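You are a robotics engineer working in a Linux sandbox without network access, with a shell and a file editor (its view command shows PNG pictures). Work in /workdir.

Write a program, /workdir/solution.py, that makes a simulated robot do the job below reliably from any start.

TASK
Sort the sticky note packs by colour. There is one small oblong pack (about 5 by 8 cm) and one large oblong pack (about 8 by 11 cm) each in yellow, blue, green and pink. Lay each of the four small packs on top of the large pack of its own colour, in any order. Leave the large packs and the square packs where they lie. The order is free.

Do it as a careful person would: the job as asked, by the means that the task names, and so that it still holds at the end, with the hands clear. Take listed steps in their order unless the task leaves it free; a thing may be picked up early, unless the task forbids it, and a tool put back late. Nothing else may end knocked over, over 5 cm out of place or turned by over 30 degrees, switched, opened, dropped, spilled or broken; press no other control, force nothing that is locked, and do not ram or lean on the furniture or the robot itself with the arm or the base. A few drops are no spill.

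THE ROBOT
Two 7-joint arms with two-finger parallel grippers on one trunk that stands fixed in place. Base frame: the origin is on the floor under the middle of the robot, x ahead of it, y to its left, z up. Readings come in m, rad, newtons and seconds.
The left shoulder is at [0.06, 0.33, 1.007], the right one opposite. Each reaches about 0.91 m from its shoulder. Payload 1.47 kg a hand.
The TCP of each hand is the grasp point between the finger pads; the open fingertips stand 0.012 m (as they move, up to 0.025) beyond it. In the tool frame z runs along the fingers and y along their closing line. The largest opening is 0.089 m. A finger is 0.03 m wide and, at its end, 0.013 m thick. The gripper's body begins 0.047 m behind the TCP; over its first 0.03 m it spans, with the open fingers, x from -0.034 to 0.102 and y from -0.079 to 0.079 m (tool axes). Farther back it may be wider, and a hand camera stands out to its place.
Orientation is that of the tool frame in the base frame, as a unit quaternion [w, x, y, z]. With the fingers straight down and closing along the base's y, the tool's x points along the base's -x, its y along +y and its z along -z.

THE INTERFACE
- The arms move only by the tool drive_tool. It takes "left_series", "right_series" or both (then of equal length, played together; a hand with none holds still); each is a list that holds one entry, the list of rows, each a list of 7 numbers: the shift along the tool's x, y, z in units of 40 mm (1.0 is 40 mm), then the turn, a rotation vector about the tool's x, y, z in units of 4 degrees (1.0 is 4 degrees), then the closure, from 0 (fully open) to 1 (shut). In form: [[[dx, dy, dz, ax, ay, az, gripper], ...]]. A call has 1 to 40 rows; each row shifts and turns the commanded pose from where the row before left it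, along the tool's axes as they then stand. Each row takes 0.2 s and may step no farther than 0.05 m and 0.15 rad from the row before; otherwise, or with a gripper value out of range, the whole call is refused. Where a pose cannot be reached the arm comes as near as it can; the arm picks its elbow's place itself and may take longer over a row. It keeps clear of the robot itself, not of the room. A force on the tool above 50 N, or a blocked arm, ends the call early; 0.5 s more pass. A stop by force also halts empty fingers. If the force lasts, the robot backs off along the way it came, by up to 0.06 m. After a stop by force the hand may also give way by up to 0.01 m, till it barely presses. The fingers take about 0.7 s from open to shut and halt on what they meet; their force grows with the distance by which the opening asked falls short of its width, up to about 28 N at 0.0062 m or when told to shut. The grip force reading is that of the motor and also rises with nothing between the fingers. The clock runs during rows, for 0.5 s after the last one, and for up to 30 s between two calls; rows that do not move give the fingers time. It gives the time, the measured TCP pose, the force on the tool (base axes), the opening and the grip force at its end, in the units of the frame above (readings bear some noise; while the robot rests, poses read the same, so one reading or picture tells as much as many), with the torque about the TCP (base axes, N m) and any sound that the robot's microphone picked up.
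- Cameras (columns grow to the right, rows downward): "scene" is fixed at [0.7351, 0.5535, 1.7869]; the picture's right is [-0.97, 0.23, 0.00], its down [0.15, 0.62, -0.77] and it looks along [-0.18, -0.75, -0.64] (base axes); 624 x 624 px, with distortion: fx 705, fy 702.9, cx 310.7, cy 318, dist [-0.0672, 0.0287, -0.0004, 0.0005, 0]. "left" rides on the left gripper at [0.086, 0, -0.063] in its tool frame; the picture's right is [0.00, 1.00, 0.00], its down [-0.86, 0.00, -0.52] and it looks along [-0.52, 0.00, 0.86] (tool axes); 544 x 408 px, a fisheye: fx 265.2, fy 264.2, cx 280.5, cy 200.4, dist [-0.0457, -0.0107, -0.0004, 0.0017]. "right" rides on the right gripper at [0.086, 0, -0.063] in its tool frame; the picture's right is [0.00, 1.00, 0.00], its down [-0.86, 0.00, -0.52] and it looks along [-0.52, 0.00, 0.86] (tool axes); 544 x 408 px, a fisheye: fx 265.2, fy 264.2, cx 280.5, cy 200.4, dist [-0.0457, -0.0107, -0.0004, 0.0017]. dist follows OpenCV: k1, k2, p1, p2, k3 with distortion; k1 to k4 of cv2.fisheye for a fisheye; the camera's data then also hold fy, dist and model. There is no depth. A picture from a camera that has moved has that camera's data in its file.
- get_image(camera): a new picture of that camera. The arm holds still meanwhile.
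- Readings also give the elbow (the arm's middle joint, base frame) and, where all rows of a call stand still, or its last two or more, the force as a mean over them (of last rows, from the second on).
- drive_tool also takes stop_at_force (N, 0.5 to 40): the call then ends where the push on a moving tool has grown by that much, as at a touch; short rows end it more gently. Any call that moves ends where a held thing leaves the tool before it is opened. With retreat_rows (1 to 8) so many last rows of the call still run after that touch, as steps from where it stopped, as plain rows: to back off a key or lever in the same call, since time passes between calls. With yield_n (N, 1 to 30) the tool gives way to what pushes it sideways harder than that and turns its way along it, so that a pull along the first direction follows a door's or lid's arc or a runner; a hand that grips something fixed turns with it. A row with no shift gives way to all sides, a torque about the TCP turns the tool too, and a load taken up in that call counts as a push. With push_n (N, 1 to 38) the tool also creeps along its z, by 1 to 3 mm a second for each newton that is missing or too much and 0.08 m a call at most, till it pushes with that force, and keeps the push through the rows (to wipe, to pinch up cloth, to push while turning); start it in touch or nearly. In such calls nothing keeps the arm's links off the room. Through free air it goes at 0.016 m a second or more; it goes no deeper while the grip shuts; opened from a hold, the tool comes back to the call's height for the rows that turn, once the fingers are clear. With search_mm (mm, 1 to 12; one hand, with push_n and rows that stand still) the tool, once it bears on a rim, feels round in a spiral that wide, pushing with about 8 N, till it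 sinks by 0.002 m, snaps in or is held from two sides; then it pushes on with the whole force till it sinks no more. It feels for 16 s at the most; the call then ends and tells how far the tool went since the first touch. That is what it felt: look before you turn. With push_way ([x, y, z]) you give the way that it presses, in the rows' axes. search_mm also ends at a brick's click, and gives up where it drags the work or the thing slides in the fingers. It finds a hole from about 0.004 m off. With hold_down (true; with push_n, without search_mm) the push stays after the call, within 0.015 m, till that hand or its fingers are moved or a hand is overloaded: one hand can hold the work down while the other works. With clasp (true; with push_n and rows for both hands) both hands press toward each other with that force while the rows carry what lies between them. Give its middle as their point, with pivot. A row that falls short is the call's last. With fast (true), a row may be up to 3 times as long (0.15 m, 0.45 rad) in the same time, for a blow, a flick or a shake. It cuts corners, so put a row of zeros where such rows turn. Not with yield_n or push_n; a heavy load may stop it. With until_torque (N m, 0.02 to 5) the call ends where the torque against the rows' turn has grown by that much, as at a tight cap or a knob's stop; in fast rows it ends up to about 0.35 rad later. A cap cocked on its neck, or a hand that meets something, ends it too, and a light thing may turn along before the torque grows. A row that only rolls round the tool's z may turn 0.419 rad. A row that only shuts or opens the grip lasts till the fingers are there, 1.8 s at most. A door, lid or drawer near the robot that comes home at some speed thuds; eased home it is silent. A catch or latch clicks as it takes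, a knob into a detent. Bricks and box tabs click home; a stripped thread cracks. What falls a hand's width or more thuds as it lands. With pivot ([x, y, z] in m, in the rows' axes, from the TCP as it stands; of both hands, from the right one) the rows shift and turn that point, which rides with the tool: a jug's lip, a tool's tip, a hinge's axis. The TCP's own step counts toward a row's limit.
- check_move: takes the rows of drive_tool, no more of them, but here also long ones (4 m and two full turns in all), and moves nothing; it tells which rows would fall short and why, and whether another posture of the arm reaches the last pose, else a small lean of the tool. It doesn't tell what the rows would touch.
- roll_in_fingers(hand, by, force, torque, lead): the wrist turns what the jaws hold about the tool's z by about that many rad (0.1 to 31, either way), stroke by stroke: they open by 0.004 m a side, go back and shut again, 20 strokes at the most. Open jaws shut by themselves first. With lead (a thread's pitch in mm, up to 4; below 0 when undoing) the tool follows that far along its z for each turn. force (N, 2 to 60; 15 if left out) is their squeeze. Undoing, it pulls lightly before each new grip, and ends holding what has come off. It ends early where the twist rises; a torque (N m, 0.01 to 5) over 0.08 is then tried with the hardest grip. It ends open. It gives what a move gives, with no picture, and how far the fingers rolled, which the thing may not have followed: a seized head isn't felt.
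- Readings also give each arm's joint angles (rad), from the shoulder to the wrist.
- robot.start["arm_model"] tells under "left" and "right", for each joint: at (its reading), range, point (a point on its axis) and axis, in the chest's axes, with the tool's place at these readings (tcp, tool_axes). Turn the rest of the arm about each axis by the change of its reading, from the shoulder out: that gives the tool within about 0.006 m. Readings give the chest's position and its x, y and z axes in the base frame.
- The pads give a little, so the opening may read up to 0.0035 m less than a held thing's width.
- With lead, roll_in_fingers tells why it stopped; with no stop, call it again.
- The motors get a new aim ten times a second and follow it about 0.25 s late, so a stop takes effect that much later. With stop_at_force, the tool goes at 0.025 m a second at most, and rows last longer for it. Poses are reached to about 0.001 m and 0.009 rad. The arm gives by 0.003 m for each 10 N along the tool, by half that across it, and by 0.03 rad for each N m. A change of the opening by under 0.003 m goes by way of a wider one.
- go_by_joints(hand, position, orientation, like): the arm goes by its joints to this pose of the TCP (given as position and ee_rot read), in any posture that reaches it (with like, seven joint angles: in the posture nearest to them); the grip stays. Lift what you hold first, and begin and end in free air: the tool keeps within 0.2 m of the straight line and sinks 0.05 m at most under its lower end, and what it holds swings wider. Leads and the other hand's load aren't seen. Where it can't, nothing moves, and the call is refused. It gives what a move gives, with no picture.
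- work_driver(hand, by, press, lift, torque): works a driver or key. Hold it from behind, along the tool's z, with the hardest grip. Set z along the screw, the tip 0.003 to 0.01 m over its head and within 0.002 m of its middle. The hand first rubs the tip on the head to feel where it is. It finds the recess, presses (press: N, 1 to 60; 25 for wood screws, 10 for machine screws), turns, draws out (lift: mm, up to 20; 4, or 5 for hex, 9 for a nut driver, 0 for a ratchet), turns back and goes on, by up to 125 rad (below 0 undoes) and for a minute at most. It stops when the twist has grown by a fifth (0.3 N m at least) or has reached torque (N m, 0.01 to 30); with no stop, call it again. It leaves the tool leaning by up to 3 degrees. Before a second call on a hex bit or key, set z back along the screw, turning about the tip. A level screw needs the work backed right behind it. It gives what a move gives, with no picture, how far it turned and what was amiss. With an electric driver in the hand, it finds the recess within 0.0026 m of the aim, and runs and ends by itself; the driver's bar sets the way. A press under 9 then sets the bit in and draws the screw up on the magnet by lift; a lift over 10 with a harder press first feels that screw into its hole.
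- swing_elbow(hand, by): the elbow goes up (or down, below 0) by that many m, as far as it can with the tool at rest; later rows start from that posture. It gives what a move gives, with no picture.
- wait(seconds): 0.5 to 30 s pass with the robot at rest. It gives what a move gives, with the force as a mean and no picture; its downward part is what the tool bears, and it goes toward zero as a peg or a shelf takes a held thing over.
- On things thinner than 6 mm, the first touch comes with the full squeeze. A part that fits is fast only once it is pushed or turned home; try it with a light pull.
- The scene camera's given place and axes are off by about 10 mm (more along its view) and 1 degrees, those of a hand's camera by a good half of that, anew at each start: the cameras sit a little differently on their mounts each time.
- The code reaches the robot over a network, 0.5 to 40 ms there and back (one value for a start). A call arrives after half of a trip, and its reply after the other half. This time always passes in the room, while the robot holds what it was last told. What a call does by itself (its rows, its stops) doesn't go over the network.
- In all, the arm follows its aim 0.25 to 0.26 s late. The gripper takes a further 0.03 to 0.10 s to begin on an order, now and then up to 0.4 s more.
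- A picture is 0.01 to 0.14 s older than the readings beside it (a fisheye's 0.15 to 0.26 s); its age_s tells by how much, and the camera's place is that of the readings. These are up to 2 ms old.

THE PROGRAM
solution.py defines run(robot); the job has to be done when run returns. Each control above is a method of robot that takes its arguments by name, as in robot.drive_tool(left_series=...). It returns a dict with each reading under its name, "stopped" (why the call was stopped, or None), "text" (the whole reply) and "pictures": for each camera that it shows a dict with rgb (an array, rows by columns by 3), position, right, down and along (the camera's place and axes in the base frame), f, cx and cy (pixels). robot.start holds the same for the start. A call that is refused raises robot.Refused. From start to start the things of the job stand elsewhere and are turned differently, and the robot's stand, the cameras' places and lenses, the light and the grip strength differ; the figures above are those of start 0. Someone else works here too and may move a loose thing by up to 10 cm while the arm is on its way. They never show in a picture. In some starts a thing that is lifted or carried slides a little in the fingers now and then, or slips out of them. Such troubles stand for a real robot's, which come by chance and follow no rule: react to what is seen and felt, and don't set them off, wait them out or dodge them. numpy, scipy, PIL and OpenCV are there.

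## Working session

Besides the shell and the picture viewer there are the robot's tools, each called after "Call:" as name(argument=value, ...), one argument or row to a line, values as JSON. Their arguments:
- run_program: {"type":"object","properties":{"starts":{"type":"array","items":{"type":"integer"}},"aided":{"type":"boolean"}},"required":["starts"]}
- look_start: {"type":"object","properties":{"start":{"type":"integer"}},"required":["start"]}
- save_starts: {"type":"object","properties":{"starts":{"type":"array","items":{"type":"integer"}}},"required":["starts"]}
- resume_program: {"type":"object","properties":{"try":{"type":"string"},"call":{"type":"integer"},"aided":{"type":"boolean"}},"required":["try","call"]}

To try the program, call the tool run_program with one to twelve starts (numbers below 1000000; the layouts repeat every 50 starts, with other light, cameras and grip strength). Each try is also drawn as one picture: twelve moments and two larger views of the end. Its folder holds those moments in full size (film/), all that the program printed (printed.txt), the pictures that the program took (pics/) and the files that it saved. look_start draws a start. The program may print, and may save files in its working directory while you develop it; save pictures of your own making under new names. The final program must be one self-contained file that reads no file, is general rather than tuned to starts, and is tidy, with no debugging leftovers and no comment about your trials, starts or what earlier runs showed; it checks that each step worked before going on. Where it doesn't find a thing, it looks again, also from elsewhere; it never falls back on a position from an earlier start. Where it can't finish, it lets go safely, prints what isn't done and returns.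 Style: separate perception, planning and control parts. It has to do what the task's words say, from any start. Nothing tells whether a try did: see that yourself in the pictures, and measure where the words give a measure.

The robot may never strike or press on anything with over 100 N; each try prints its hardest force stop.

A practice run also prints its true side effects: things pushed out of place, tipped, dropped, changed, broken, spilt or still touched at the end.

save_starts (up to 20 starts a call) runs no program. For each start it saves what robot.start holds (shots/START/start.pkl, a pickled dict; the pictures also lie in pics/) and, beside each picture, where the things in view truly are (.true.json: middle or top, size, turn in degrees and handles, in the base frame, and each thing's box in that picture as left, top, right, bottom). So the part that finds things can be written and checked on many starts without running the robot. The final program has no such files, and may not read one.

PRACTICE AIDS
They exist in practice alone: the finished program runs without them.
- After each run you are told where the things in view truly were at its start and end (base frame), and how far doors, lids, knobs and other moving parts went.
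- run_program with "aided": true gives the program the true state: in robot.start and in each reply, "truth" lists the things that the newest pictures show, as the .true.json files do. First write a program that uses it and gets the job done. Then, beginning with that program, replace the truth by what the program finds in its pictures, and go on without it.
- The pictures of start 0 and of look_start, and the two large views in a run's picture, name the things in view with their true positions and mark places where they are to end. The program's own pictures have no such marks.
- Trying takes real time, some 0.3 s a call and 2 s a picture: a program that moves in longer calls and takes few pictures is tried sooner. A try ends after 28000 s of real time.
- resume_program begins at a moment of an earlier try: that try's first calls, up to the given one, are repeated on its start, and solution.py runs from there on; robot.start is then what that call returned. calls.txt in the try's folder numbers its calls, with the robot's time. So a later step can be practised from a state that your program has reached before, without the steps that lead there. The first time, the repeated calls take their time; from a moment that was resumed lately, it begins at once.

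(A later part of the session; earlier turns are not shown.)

Call:
run_program(
  starts=[42,43,44,45,46,47,48,49],
)

```text
start 42: the program ran to its end; ended at 327 s after 264 calls; force stops 0; side effects: none; picture: runs/036_start42/film.png
truly, at the start (base frame, m): small sticky note pack middle [0.344, 0.59, 0.925], turned -78.0 degrees; large sticky note pack middle [0.679, 0.405, 0.925], turned -85.0 degrees; small sticky note pack middle [0.699, 0.516, 0.933], turned -18.0 degrees; large sticky note pack middle [0.688, 0.272, 0.925], turned -85.0 degrees; small sticky note pack middle [0.693, 0.617, 0.925], turned -4.0 degrees; large sticky note pack middle [0.686, 0.138, 0.925], turned -93.0 degrees; small sticky note pack middle [0.207, 0.649, 0.925], turned -158.0 degrees; large sticky note pack middle [0.682, 0.019, 0.925], turned -94.0 degrees; square sticky note pack middle [0.387, 0.709, 0.925], turned -73.0 degrees; square sticky note pack middle [0.369, 0.832, 0.925], turned -111.0 degrees; square sticky note pack middle [0.515, 0.149, 0.925], turned -94.0 degrees; face mask pouch middle [0.536, -0.188, 1.003], turned -94.0 degrees; square sticky note pack middle [0.585, 0.019, 0.925], turned -93.0 degrees; face mask pouch middle [0.587, -0.171, 0.998], turned -92.0 degrees; bottle cap middle [0.495, 0.047, 0.826], turned -90.0 degrees; bottle cap middle [0.495, -0.016, 0.826], turned -86.0 degrees
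truly, at the end (base frame, m): small sticky note pack middle [0.677, 0.405, 0.935], turned -174.0 degrees; large sticky note pack middle [0.679, 0.405, 0.925], turned -85.0 degrees; small sticky note pack middle [0.688, 0.276, 0.935], turned 5.0 degrees; large sticky note pack middle [0.688, 0.272, 0.925], turned -86.0 degrees; small sticky note pack middle [0.685, 0.139, 0.935], turned -12.0 degrees; large sticky note pack middle [0.686, 0.138, 0.925], turned -93.0 degrees; small sticky note pack middle [0.683, 0.018, 0.935], turned 166.0 degrees; large sticky note pack middle [0.682, 0.019, 0.925], turned -94.0 degrees; arm sleeve pack middle [0.536, -0.482, 1.035], turned -93.0 degrees; arm sleeve pack middle [0.56, -0.426, 1.016], turned -92.0 degrees; arm sleeve pack middle [0.583, -0.436, 0.998], turned -96.0 degrees; arm sleeve pack middle [0.617, -0.621, 1.045], turned -85.0 degrees; arm sleeve pack middle [0.616, -0.601, 1.024], turned -91.0 degrees; face mask pouch middle [0.543, -0.296, 1.001], turned -98.0 degrees; arm sleeve pack middle [0.612, -0.592, 1.002], turned -88.0 degrees; face mask pouch middle [0.638, -0.393, 0.985], turned -90.0 degrees
pink: the fingers did not close on the pack
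pink: the pack slipped out of the fingers
Done: each small pack lies on the large pack of its colour.

start 43: the program ran to its end; ended at 289 s after 236 calls; force stops 0; side effects: none; picture: runs/036_start43/film.png
truly, at the start (base frame, m): small sticky note pack middle [0.381, 0.591, 0.925], turned 57.0 degrees; large sticky note pack middle [0.637, 0.393, 0.925], turned -84.0 degrees; small sticky note pack middle [0.649, 0.516, 0.933], turned -18.0 degrees; large sticky note pack middle [0.638, 0.272, 0.925], turned -86.0 degrees; small sticky note pack middle [0.643, 0.617, 0.925], turned -4.0 degrees; large sticky note pack middle [0.636, 0.138, 0.925], turned -93.0 degrees; small sticky note pack middle [0.186, 0.716, 0.925], turned 158.0 degrees; large sticky note pack middle [0.632, 0.019, 0.925], turned -94.0 degrees; face mask pouch middle [0.486, -0.188, 1.003], turned -94.0 degrees; square sticky note pack middle [0.465, 0.149, 0.925], turned -94.0 degrees; face mask pouch middle [0.537, -0.171, 0.998], turned -92.0 degrees; square sticky note pack middle [0.338, 0.709, 0.925], turned -73.0 degrees; square sticky note pack middle [0.535, 0.019, 0.925], turned -93.0 degrees; face mask pouch middle [0.576, -0.178, 0.996], turned -93.0 degrees; square sticky note pack middle [0.591, 0.55, 0.925], turned -105.0 degrees; square sticky note pack middle [0.533, 0.267, 0.925], turned -81.0 degrees
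truly, at the end (base frame, m): small sticky note pack middle [0.641, 0.394, 0.935], turned 6.0 degrees; large sticky note pack middle [0.637, 0.393, 0.925], turned -84.0 degrees; small sticky note pack middle [0.638, 0.276, 0.935], turned -55.0 degrees; large sticky note pack middle [0.639, 0.272, 0.925], turned -86.0 degrees; small sticky note pack middle [0.636, 0.139, 0.935], turned -4.0 degrees; large sticky note pack middle [0.636, 0.138, 0.925], turned -93.0 degrees; small sticky note pack middle [0.63, 0.014, 0.935], turned -14.0 degrees; large sticky note pack middle [0.632, 0.019, 0.925], turned -94.0 degrees; arm sleeve pack middle [0.486, -0.482, 1.035], turned -93.0 degrees; arm sleeve pack middle [0.51, -0.426, 1.016], turned -92.0 degrees; arm sleeve pack middle [0.533, -0.436, 0.998], turned -96.0 degrees; arm sleeve pack middle [0.566, -0.621, 1.045], turned -85.0 degrees; arm sleeve pack middle [0.566, -0.601, 1.024], turned -91.0 degrees; arm sleeve pack middle [0.562, -0.592, 1.002], turned -88.0 degrees; face mask pouch middle [0.492, -0.296, 1.001], turned -98.0 degrees; face mask pouch middle [0.588, -0.393, 0.985], turned -90.0 degrees
yellow: the pack slipped out of the fingers
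yellow: the pack slipped out of the fingers
yellow: the pack slipped out of the fingers
Done: each small pack lies on the large pack of its colour.

start 44: the program ran to its end; ended at 302 s after 235 calls; force stops 0; side effects: none; picture: runs/036_start44/film.png
truly, at the start (base frame, m): small sticky note pack middle [0.283, 0.579, 0.925], turned 11.0 degrees; large sticky note pack middle [0.624, 0.401, 0.925], turned 166.0 degrees; small sticky note pack middle [0.649, 0.516, 0.933], turned -18.0 degrees; large sticky note pack middle [0.638, 0.272, 0.925], turned -85.0 degrees; small sticky note pack middle [0.608, 0.672, 0.925], turned -158.0 degrees; large sticky note pack middle [0.636, 0.138, 0.925], turned -93.0 degrees; small sticky note pack middle [0.199, 0.694, 0.925], turned -29.0 degrees; large sticky note pack middle [0.632, 0.019, 0.925], turned -94.0 degrees; square sticky note pack middle [0.465, 0.149, 0.925], turned -94.0 degrees; square sticky note pack middle [0.535, 0.019, 0.925], turned -93.0 degrees; face mask pouch middle [0.486, -0.188, 1.003], turned -94.0 degrees; face mask pouch middle [0.537, -0.171, 0.998], turned -92.0 degrees; face mask pouch middle [0.576, -0.178, 0.996], turned -93.0 degrees; square sticky note pack middle [0.533, 0.267, 0.925], turned -81.0 degrees; face mask pouch middle [0.493, -0.296, 1.001], turned -98.0 degrees; arm sleeve pack middle [0.614, -0.235, 0.981], turned 0.0 degrees
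truly, at the end (base frame, m): small sticky note pack middle [0.628, 0.4, 0.935], turned -24.0 degrees; large sticky note pack middle [0.624, 0.401, 0.925], turned 166.0 degrees; small sticky note pack middle [0.638, 0.274, 0.935], turned 5.0 degrees; large sticky note pack middle [0.638, 0.272, 0.925], turned -85.0 degrees; small sticky note pack middle [0.639, 0.14, 0.935], turned 177.0 degrees; large sticky note pack middle [0.636, 0.138, 0.925], turned -93.0 degrees; small sticky note pack middle [0.633, 0.021, 0.935], turned 170.0 degrees; large sticky note pack middle [0.632, 0.019, 0.925], turned -94.0 degrees; arm sleeve pack middle [0.486, -0.482, 1.035], turned -93.0 degrees; arm sleeve pack middle [0.51, -0.426, 1.016], turned -92.0 degrees; arm sleeve pack middle [0.533, -0.436, 0.998], turned -96.0 degrees; arm sleeve pack middle [0.567, -0.621, 1.045], turned -85.0 degrees; arm sleeve pack middle [0.566, -0.601, 1.024], turned -91.0 degrees; arm sleeve pack middle [0.562, -0.592, 1.002], turned -88.0 degrees; face mask pouch middle [0.493, -0.296, 1.001], turned -98.0 degrees; face mask pouch middle [0.588, -0.393, 0.985], turned -90.0 degrees
pink: the pack slipped out of the fingers
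green: a finger landed on something
green: a pack was not seen where it was expected
yellow: the pack slipped out of the fingers
Done: each small pack lies on the large pack of its colour.

start 45: the program ran to its end; ended at 227 s after 169 calls; force stops 0; side effects: none; picture: runs/036_start45/film.png
truly, at the start (base frame, m): small sticky note pack middle [0.35, 0.587, 0.925], turned 26.0 degrees; large sticky note pack middle [0.687, 0.394, 0.925], turned -84.0 degrees; small sticky note pack middle [0.699, 0.516, 0.933], turned -18.0 degrees; large sticky note pack middle [0.688, 0.272, 0.925], turned -85.0 degrees; small sticky note pack middle [0.693, 0.617, 0.925], turned -4.0 degrees; large sticky note pack middle [0.686, 0.138, 0.925], turned -93.0 degrees; small sticky note pack middle [0.23, 0.673, 0.925], turned 115.0 degrees; large sticky note pack middle [0.682, 0.019, 0.925], turned -94.0 degrees; face mask pouch middle [0.536, -0.188, 1.003], turned -94.0 degrees; square sticky note pack middle [0.387, 0.709, 0.925], turned -73.0 degrees; square sticky note pack middle [0.515, 0.149, 0.925], turned -94.0 degrees; face mask pouch middle [0.587, -0.171, 0.998], turned -92.0 degrees; square sticky note pack middle [0.585, 0.019, 0.925], turned -93.0 degrees; face mask pouch middle [0.626, -0.178, 0.996], turned -93.0 degrees; square sticky note pack middle [0.641, 0.55, 0.925], turned -105.0 degrees; face mask pouch middle [0.543, -0.296, 1.001], turned -98.0 degrees
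truly, at the end (base frame, m): small sticky note pack middle [0.69, 0.393, 0.935], turned 6.0 degrees; large sticky note pack middle [0.687, 0.394, 0.925], turned -84.0 degrees; small sticky note pack middle [0.69, 0.275, 0.935], turned 4.0 degrees; large sticky note pack middle [0.688, 0.272, 0.925], turned -86.0 degrees; small sticky note pack middle [0.685, 0.14, 0.935], turned -9.0 degrees; large sticky note pack middle [0.686, 0.138, 0.925], turned -93.0 degrees; small sticky note pack middle [0.681, 0.014, 0.935], turned -14.0 degrees; large sticky note pack middle [0.682, 0.019, 0.925], turned -94.0 degrees; arm sleeve pack middle [0.536, -0.482, 1.035], turned -93.0 degrees; arm sleeve pack middle [0.56, -0.426, 1.016], turned -92.0 degrees; arm sleeve pack middle [0.583, -0.436, 0.998], turned -96.0 degrees; arm sleeve pack middle [0.617, -0.621, 1.045], turned -85.0 degrees; arm sleeve pack middle [0.616, -0.601, 1.024], turned -91.0 degrees; face mask pouch middle [0.543, -0.296, 1.001], turned -98.0 degrees; arm sleeve pack middle [0.612, -0.592, 1.002], turned -88.0 degrees; face mask pouch middle [0.638, -0.393, 0.985], turned -90.0 degrees
Done: each small pack lies on the large pack of its colour.

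start 46: the program ran to its end; ended at 231 s after 170 calls; force stops 0; side effects: none; picture: runs/036_start46/film.png
truly, at the start (base frame, m): small sticky note pack middle [0.324, 0.589, 0.925], turned 156.0 degrees; large sticky note pack middle [0.687, 0.393, 0.925], turned -84.0 degrees; small sticky note pack middle [0.699, 0.516, 0.933], turned -18.0 degrees; large sticky note pack middle [0.688, 0.272, 0.925], turned -86.0 degrees; small sticky note pack middle [0.66, 0.673, 0.925], turned -79.0 degrees; large sticky note pack middle [0.686, 0.138, 0.925], turned -93.0 degrees; small sticky note pack middle [0.189, 0.71, 0.925], turned -134.0 degrees; large sticky note pack middle [0.682, 0.019, 0.925], turned -94.0 degrees; square sticky note pack middle [0.515, 0.149, 0.925], turned -94.0 degrees; square sticky note pack middle [0.585, 0.019, 0.925], turned -93.0 degrees; face mask pouch middle [0.536, -0.188, 1.003], turned -94.0 degrees; face mask pouch middle [0.587, -0.171, 0.998], turned -92.0 degrees; square sticky note pack middle [0.388, 0.709, 0.925], turned -73.0 degrees; face mask pouch middle [0.626, -0.178, 0.996], turned -93.0 degrees; square sticky note pack middle [0.583, 0.267, 0.925], turned -81.0 degrees; square sticky note pack middle [0.641, 0.55, 0.925], turned -105.0 degrees
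truly, at the end (base frame, m): small sticky note pack middle [0.686, 0.393, 0.935], turned -174.0 degrees; large sticky note pack middle [0.687, 0.393, 0.925], turned -84.0 degrees; small sticky note pack middle [0.689, 0.275, 0.935], turned 4.0 degrees; large sticky note pack middle [0.689, 0.272, 0.925], turned -85.0 degrees; small sticky note pack middle [0.689, 0.139, 0.935], turned 178.0 degrees; large sticky note pack middle [0.686, 0.137, 0.925], turned -93.0 degrees; small sticky note pack middle [0.683, 0.019, 0.935], turned 166.0 degrees; large sticky note pack middle [0.682, 0.019, 0.925], turned -94.0 degrees; arm sleeve pack middle [0.536, -0.482, 1.035], turned -93.0 degrees; arm sleeve pack middle [0.56, -0.426, 1.016], turned -92.0 degrees; arm sleeve pack middle [0.583, -0.436, 0.998], turned -96.0 degrees; arm sleeve pack middle [0.616, -0.621, 1.045], turned -85.0 degrees; arm sleeve pack middle [0.616, -0.601, 1.024], turned -91.0 degrees; face mask pouch middle [0.542, -0.296, 1.001], turned -98.0 degrees; arm sleeve pack middle [0.612, -0.592, 1.002], turned -88.0 degrees; face mask pouch middle [0.638, -0.393, 0.985], turned -90.0 degrees
pink: a pack was not seen where it was expected
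Done: each small pack lies on the large pack of its colour.

start 47: the program ran to its end; ended at 241 s after 174 calls; force stops 0; side effects: none; picture: runs/036_start47/film.png
truly, at the start (base frame, m): small sticky note pack middle [0.458, 0.579, 0.925], turned -139.0 degrees; large sticky note pack middle [0.733, 0.407, 0.925], turned 179.0 degrees; small sticky note pack middle [0.749, 0.516, 0.933], turned -18.0 degrees; large sticky note pack middle [0.738, 0.272, 0.925], turned -85.0 degrees; small sticky note pack middle [0.743, 0.617, 0.925], turned -4.0 degrees; large sticky note pack middle [0.736, 0.138, 0.925], turned -93.0 degrees; small sticky note pack middle [0.309, 0.644, 0.925], turned 33.0 degrees; large sticky note pack middle [0.732, 0.019, 0.925], turned -94.0 degrees; square sticky note pack middle [0.437, 0.709, 0.925], turned -73.0 degrees; square sticky note pack middle [0.419, 0.832, 0.925], turned -111.0 degrees; square sticky note pack middle [0.565, 0.149, 0.925], turned -94.0 degrees; square sticky note pack middle [0.691, 0.55, 0.925], turned -105.0 degrees; face mask pouch middle [0.586, -0.188, 1.003], turned -94.0 degrees; square sticky note pack middle [0.635, 0.019, 0.925], turned -93.0 degrees; face mask pouch middle [0.637, -0.171, 0.998], turned -92.0 degrees; square sticky note pack middle [0.633, 0.267, 0.925], turned -81.0 degrees
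truly, at the end (base frame, m): small sticky note pack middle [0.73, 0.411, 0.935], turned 154.0 degrees; large sticky note pack middle [0.733, 0.407, 0.925], turned 179.0 degrees; small sticky note pack middle [0.738, 0.276, 0.935], turned 4.0 degrees; large sticky note pack middle [0.738, 0.272, 0.925], turned -85.0 degrees; small sticky note pack middle [0.734, 0.141, 0.935], turned -10.0 degrees; large sticky note pack middle [0.736, 0.138, 0.925], turned -93.0 degrees; small sticky note pack middle [0.732, 0.015, 0.935], turned -14.0 degrees; large sticky note pack middle [0.732, 0.019, 0.925], turned -94.0 degrees; arm sleeve pack middle [0.586, -0.482, 1.035], turned -93.0 degrees; arm sleeve pack middle [0.61, -0.426, 1.016], turned -92.0 degrees; arm sleeve pack middle [0.633, -0.436, 0.998], turned -96.0 degrees; face mask pouch middle [0.593, -0.296, 1.001], turned -98.0 degrees; arm sleeve pack middle [0.667, -0.621, 1.045], turned -85.0 degrees; arm sleeve pack middle [0.666, -0.601, 1.024], turned -91.0 degrees; arm sleeve pack middle [0.662, -0.592, 1.002], turned -88.0 degrees; arm sleeve pack middle [0.666, -0.6, 0.981], turned -92.0 degrees
Done: each small pack lies on the large pack of its colour.

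start 48: the program ran to its end; ended at 337 s after 263 calls; force stops 0; side effects: none; picture: runs/036_start48/film.png
truly, at the start (base frame, m): small sticky note pack middle [0.448, 0.592, 0.925], turned -67.0 degrees; large sticky note pack middle [0.687, 0.393, 0.925], turned -84.0 degrees; small sticky note pack middle [0.699, 0.516, 0.933], turned -18.0 degrees; large sticky note pack middle [0.688, 0.272, 0.925], turned -86.0 degrees; small sticky note pack middle [0.663, 0.675, 0.925], turned -97.0 degrees; large sticky note pack middle [0.686, 0.138, 0.925], turned -93.0 degrees; small sticky note pack middle [0.27, 0.705, 0.925], turned -67.0 degrees; large sticky note pack middle [0.682, 0.019, 0.925], turned -94.0 degrees; square sticky note pack middle [0.515, 0.149, 0.925], turned -94.0 degrees; square sticky note pack middle [0.585, 0.019, 0.925], turned -93.0 degrees; face mask pouch middle [0.536, -0.188, 1.003], turned -94.0 degrees; face mask pouch middle [0.587, -0.171, 0.998], turned -92.0 degrees; face mask pouch middle [0.626, -0.178, 0.996], turned -93.0 degrees; square sticky note pack middle [0.583, 0.267, 0.925], turned -81.0 degrees; face mask pouch middle [0.542, -0.296, 1.001], turned -98.0 degrees; rice wine bottle middle [0.495, 0.047, 0.731], turned -90.0 degrees
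truly, at the end (base frame, m): small sticky note pack middle [0.685, 0.393, 0.935], turned -174.0 degrees; large sticky note pack middle [0.687, 0.393, 0.925], turned -84.0 degrees; small sticky note pack middle [0.688, 0.275, 0.935], turned -56.0 degrees; large sticky note pack middle [0.688, 0.272, 0.925], turned -86.0 degrees; small sticky note pack middle [0.689, 0.138, 0.935], turned 177.0 degrees; large sticky note pack middle [0.686, 0.138, 0.925], turned -93.0 degrees; small sticky note pack middle [0.681, 0.02, 0.935], turned 166.0 degrees; large sticky note pack middle [0.682, 0.019, 0.925], turned -94.0 degrees; arm sleeve pack middle [0.536, -0.482, 1.035], turned -93.0 degrees; arm sleeve pack middle [0.56, -0.426, 1.016], turned -92.0 degrees; arm sleeve pack middle [0.583, -0.436, 0.998], turned -96.0 degrees; arm sleeve pack middle [0.616, -0.621, 1.045], turned -85.0 degrees; arm sleeve pack middle [0.616, -0.601, 1.024], turned -91.0 degrees; face mask pouch middle [0.542, -0.296, 1.001], turned -98.0 degrees; arm sleeve pack middle [0.612, -0.592, 1.002], turned -88.0 degrees; face mask pouch middle [0.638, -0.393, 0.985], turned -90.0 degrees
pink: the pack slipped out of the fingers
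yellow: the pack slipped out of the fingers
Done: each small pack lies on the large pack of its colour.

start 49: the program ran to its end; ended at 272 s after 209 calls; force stops 0; side effects: none; picture: runs/036_start49/film.png
truly, at the start (base frame, m): small sticky note pack middle [0.402, 0.575, 0.925], turned 18.0 degrees; large sticky note pack middle [0.737, 0.394, 0.925], turned -84.0 degrees; small sticky note pack middle [0.749, 0.516, 0.933], turned -18.0 degrees; large sticky note pack middle [0.738, 0.272, 0.925], turned -85.0 degrees; small sticky note pack middle [0.743, 0.617, 0.925], turned -4.0 degrees; large sticky note pack middle [0.736, 0.138, 0.925], turned -93.0 degrees; small sticky note pack middle [0.284, 0.775, 0.925], turned 62.0 degrees; large sticky note pack middle [0.732, 0.019, 0.925], turned -94.0 degrees; face mask pouch middle [0.586, -0.188, 1.003], turned -94.0 degrees; square sticky note pack middle [0.565, 0.149, 0.925], turned -94.0 degrees; square sticky note pack middle [0.635, 0.019, 0.925], turned -93.0 degrees; square sticky note pack middle [0.437, 0.709, 0.925], turned -73.0 degrees; face mask pouch middle [0.637, -0.171, 0.998], turned -92.0 degrees; square sticky note pack middle [0.691, 0.55, 0.925], turned -105.0 degrees; square sticky note pack middle [0.633, 0.267, 0.925], turned -81.0 degrees; face mask pouch middle [0.676, -0.178, 0.996], turned -93.0 degrees
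truly, at the end (base frame, m): small sticky note pack middle [0.74, 0.394, 0.935], turned 6.0 degrees; large sticky note pack middle [0.737, 0.394, 0.925], turned -84.0 degrees; small sticky note pack middle [0.742, 0.274, 0.935], turned 5.0 degrees; large sticky note pack middle [0.739, 0.272, 0.925], turned -86.0 degrees; small sticky note pack middle [0.734, 0.139, 0.935], turned -13.0 degrees; large sticky note pack middle [0.736, 0.138, 0.925], turned -93.0 degrees; small sticky note pack middle [0.732, 0.013, 0.935], turned -14.0 degrees; large sticky note pack middle [0.732, 0.019, 0.925], turned -94.0 degrees; arm sleeve pack middle [0.586, -0.482, 1.035], turned -93.0 degrees; arm sleeve pack middle [0.61, -0.426, 1.016], turned -92.0 degrees; arm sleeve pack middle [0.633, -0.436, 0.998], turned -96.0 degrees; face mask pouch middle [0.593, -0.296, 1.001], turned -98.0 degrees; arm sleeve pack middle [0.667, -0.621, 1.045], turned -85.0 degrees; arm sleeve pack middle [0.666, -0.601, 1.024], turned -91.0 degrees; arm sleeve pack middle [0.662, -0.592, 1.002], turned -88.0 degrees; square sticky note pack middle [0.437, 0.709, 0.925], turned -73.0 degrees
yellow: the pack slipped out of the fingers
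yellow: the pack slipped out of the fingers
yellow: the pack slipped out of the fingers
Done: each small pack lies on the large pack of its colour.
```

```bash
cd /workdir; python3 - <<'EOF'
import cv2,glob,numpy as np
runs=sorted(glob.glob('runs/035_start*')+glob.glob('runs/036_start*'))
ims=[]
for r in runs:
    im=cv2.imread(sorted(glob.glob(r+'/film/*.png'))[-1]);print(r,im.shape,end=' | ')
    im=cv2.resize(im,(480,480),interpolation=cv2.INTER_AREA)
    cv2.putText(im,r.split('start')[1],(6,26),0,.9,(0,0,255),2);ims.append(im)
for k in range(2):
    part=ims[10*k:10*k+10];part+= [np.zeros_like(ims[0])]*2
    cv2.imwrite(f'view/final_ends_{k}.png',np.vstack([np.hstack(part[i:i+4]) for i in range(0,12,4)]))
EOF
echo; for r in runs/035_start* runs/036_start*; do cmp -s $r/solution.py solution.py || echo differs $r; done
cat runs/03[56]_start*/printed.txt | sed 's/^[a-z]*: //' | sort | uniq -c
for k in "slipped" "did not close" "finger landed" "not seen where"; do echo "$k: $(grep -l "$k" runs/03[56]_start*/printed.txt | wc -l) tries"; done
```

```text
runs/035_start30 (400, 640, 3) | runs/035_start31 (400, 640, 3) | runs/035_start32 (400, 640, 3) | runs/035_start33 (400, 640, 3) | runs/035_start34 (400, 640, 3) | runs/035_start35 (400, 640, 3) | runs/035_start36 (400, 640, 3) | runs/035_start37 (400, 640, 3) | runs/035_start38 (400, 640, 3) | runs/035_start39 (400, 640, 3) | runs/035_start40 (400, 640, 3) | runs/035_start41 (400, 640, 3) | runs/036_start42 (400, 640, 3) | runs/036_start43 (400, 640, 3) | runs/036_start44 (400, 640, 3) | runs/036_start45 (400, 640, 3) | runs/036_start46 (400, 640, 3) | runs/036_start47 (400, 640, 3) | runs/036_start48 (400, 640, 3) | runs/036_start49 (400, 640, 3) | 
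     20 Done: each small pack lies on the large pack of its colour.
      1 a finger landed on something
      3 a pack was not seen where it was expected
      2 the fingers did not close on the pack
     20 the pack slipped out of the fingers
slipped: 10 tries
did not close: 2 tries
finger landed: 1 tries
not seen where: 3 tries
```

```bash
cd /workdir; python3 - <<'EOF'
import cv2,glob,numpy as np
runs=sorted(glob.glob('runs/035_start*')+glob.glob('runs/036_start*'))
ims=[]
for r in runs:
    im=cv2.imread(sorted(glob.glob(r+'/film/*.png'))[-1])[:,120:520]
    im=cv2.resize(im,(500,500),interpolation=cv2.INTER_CUBIC)
    cv2.putText(im,r.split('start')[1],(6,26),0,.9,(0,0,255),2);ims.append(im)
for k in range(2):
    part=ims[10*k:10*k+10];part+= [np.zeros_like(ims[0])]*2
    cv2.imwrite(f'view/final_ends_{k}.png',np.vstack([np.hstack(part[i:i+4]) for i in range(0,12,4)]))
EOF
ls -la view/final_ends_*
```

```text
-rw-r--r-- 1 agent agent 2946634 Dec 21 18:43 view/final_ends_0.png
-rw-r--r-- 1 agent agent 2946108 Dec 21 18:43 view/final_ends_1.png
```

View /workdir/view/final_ends_0.png

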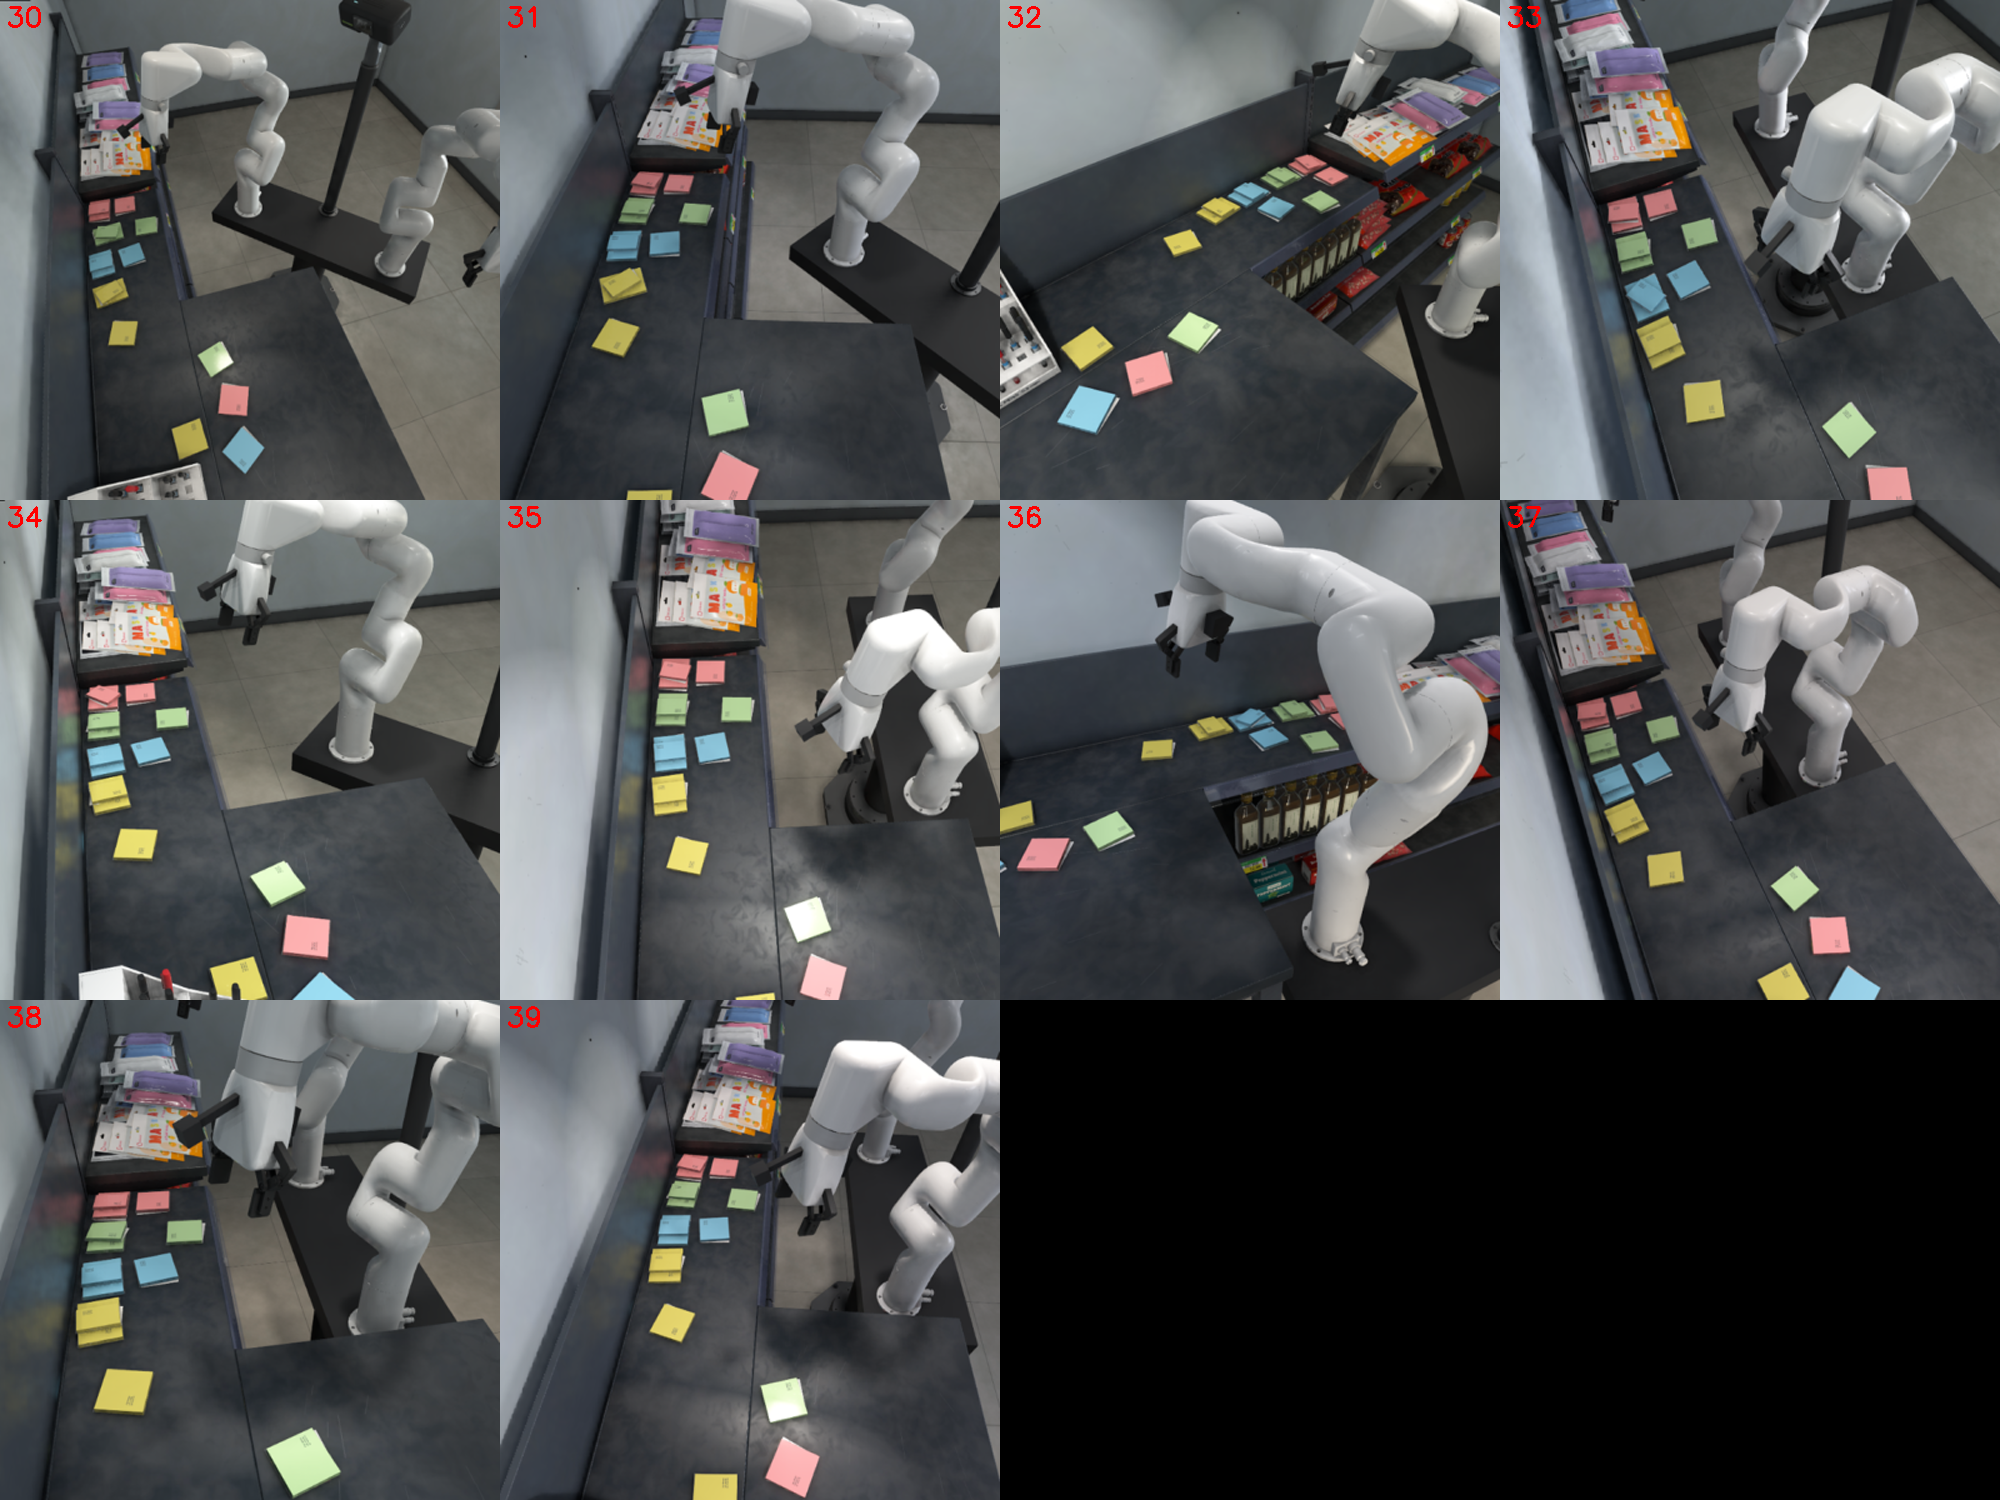

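View /workdir/view/final_ends_1.png

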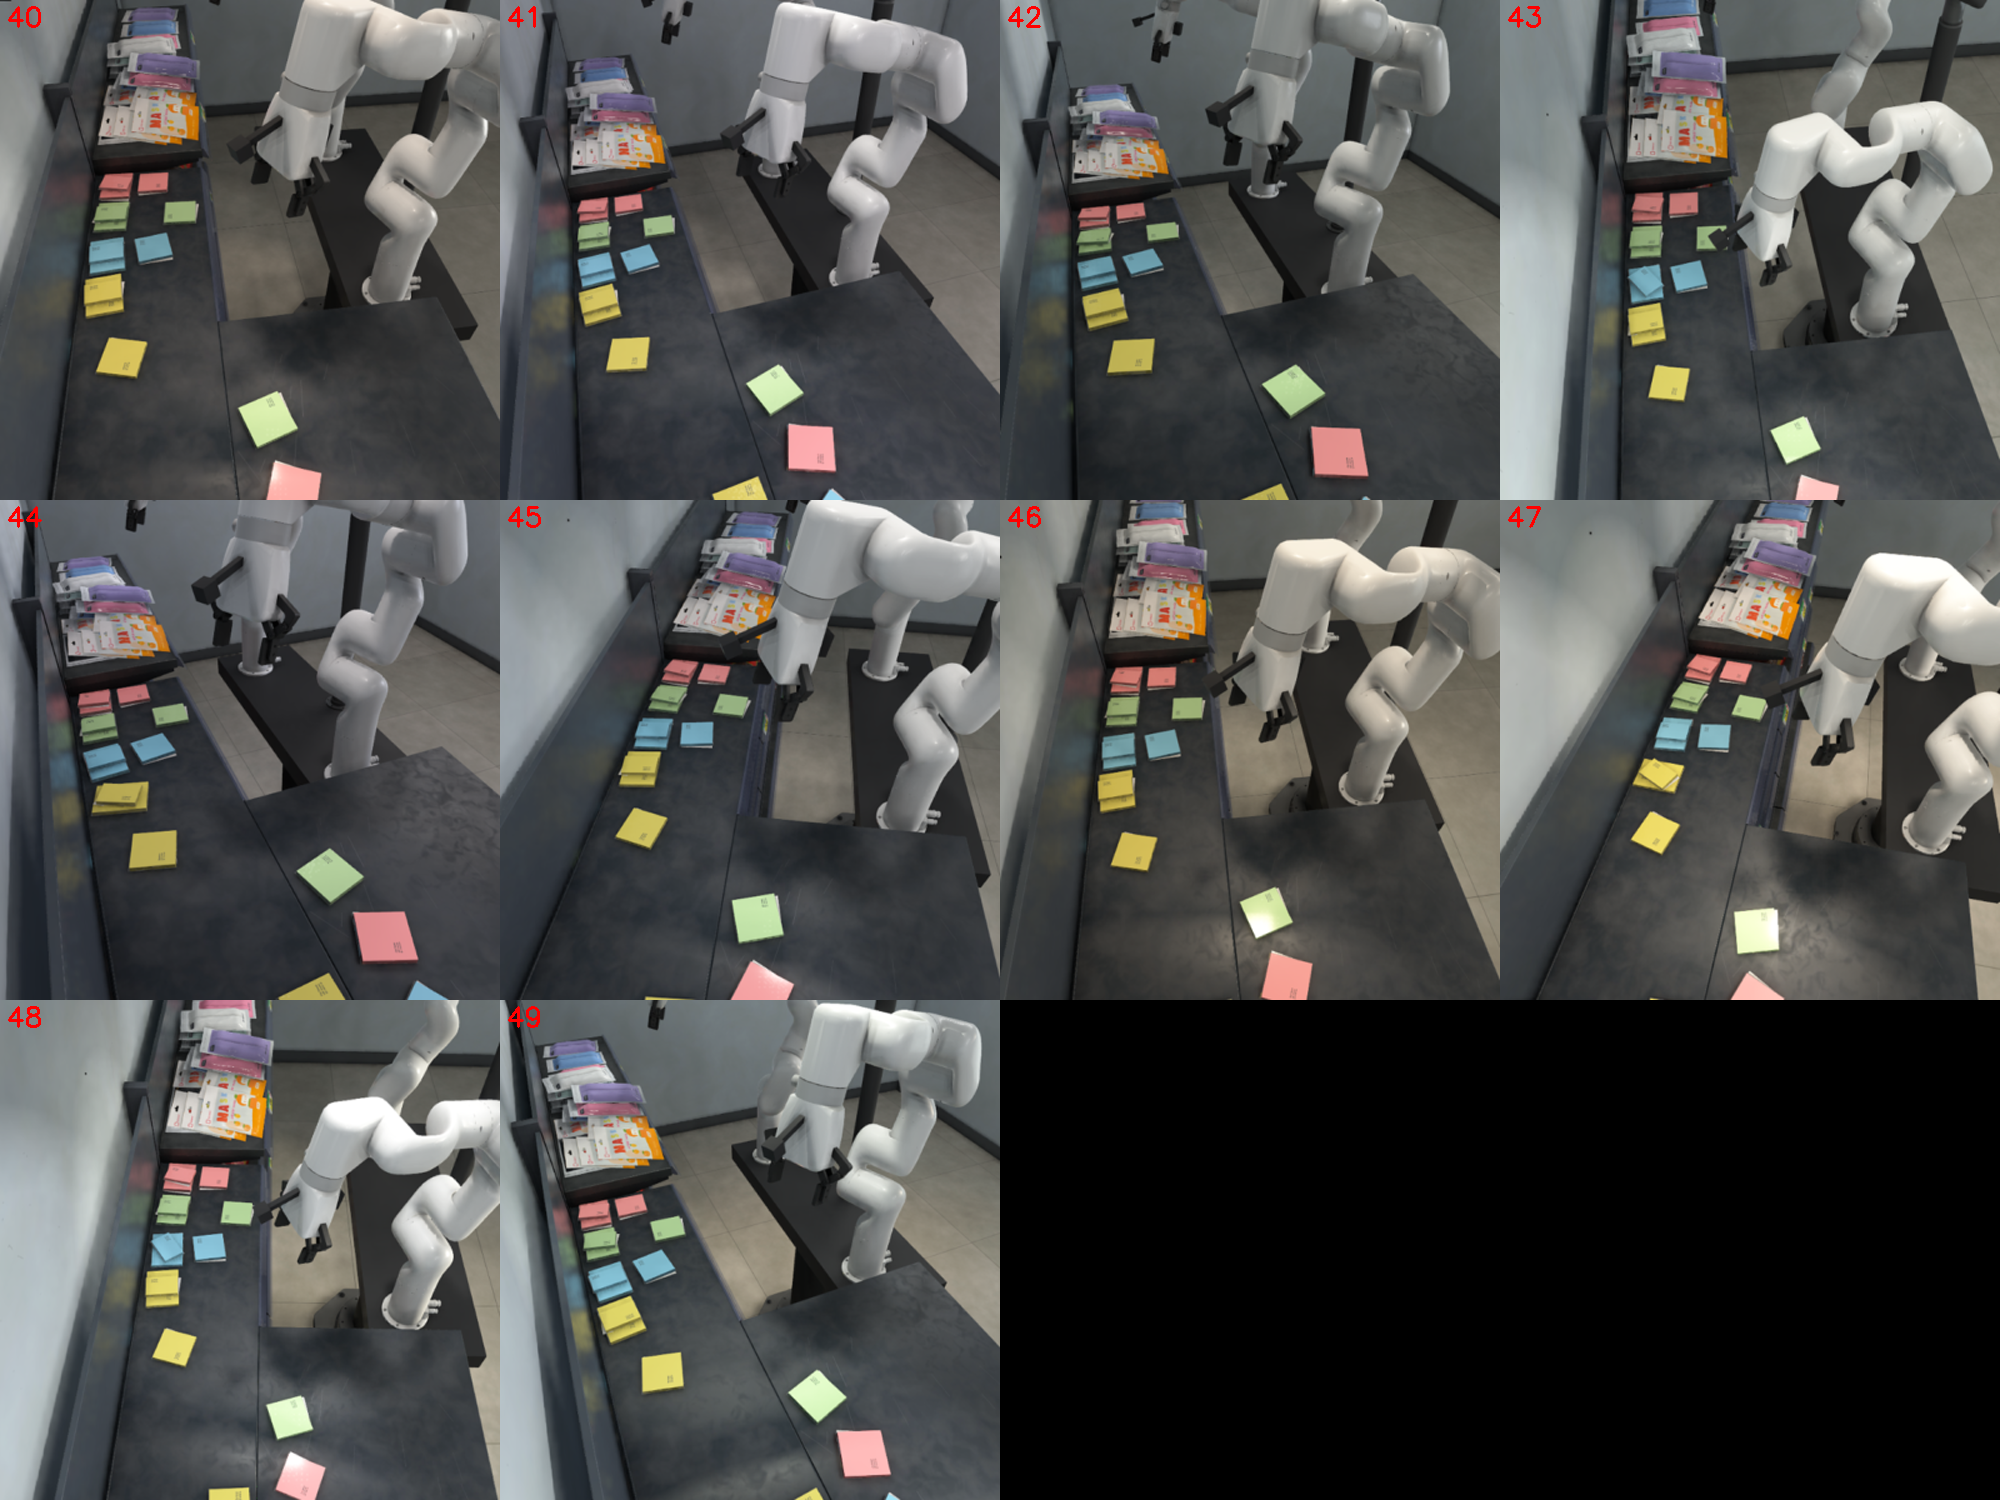

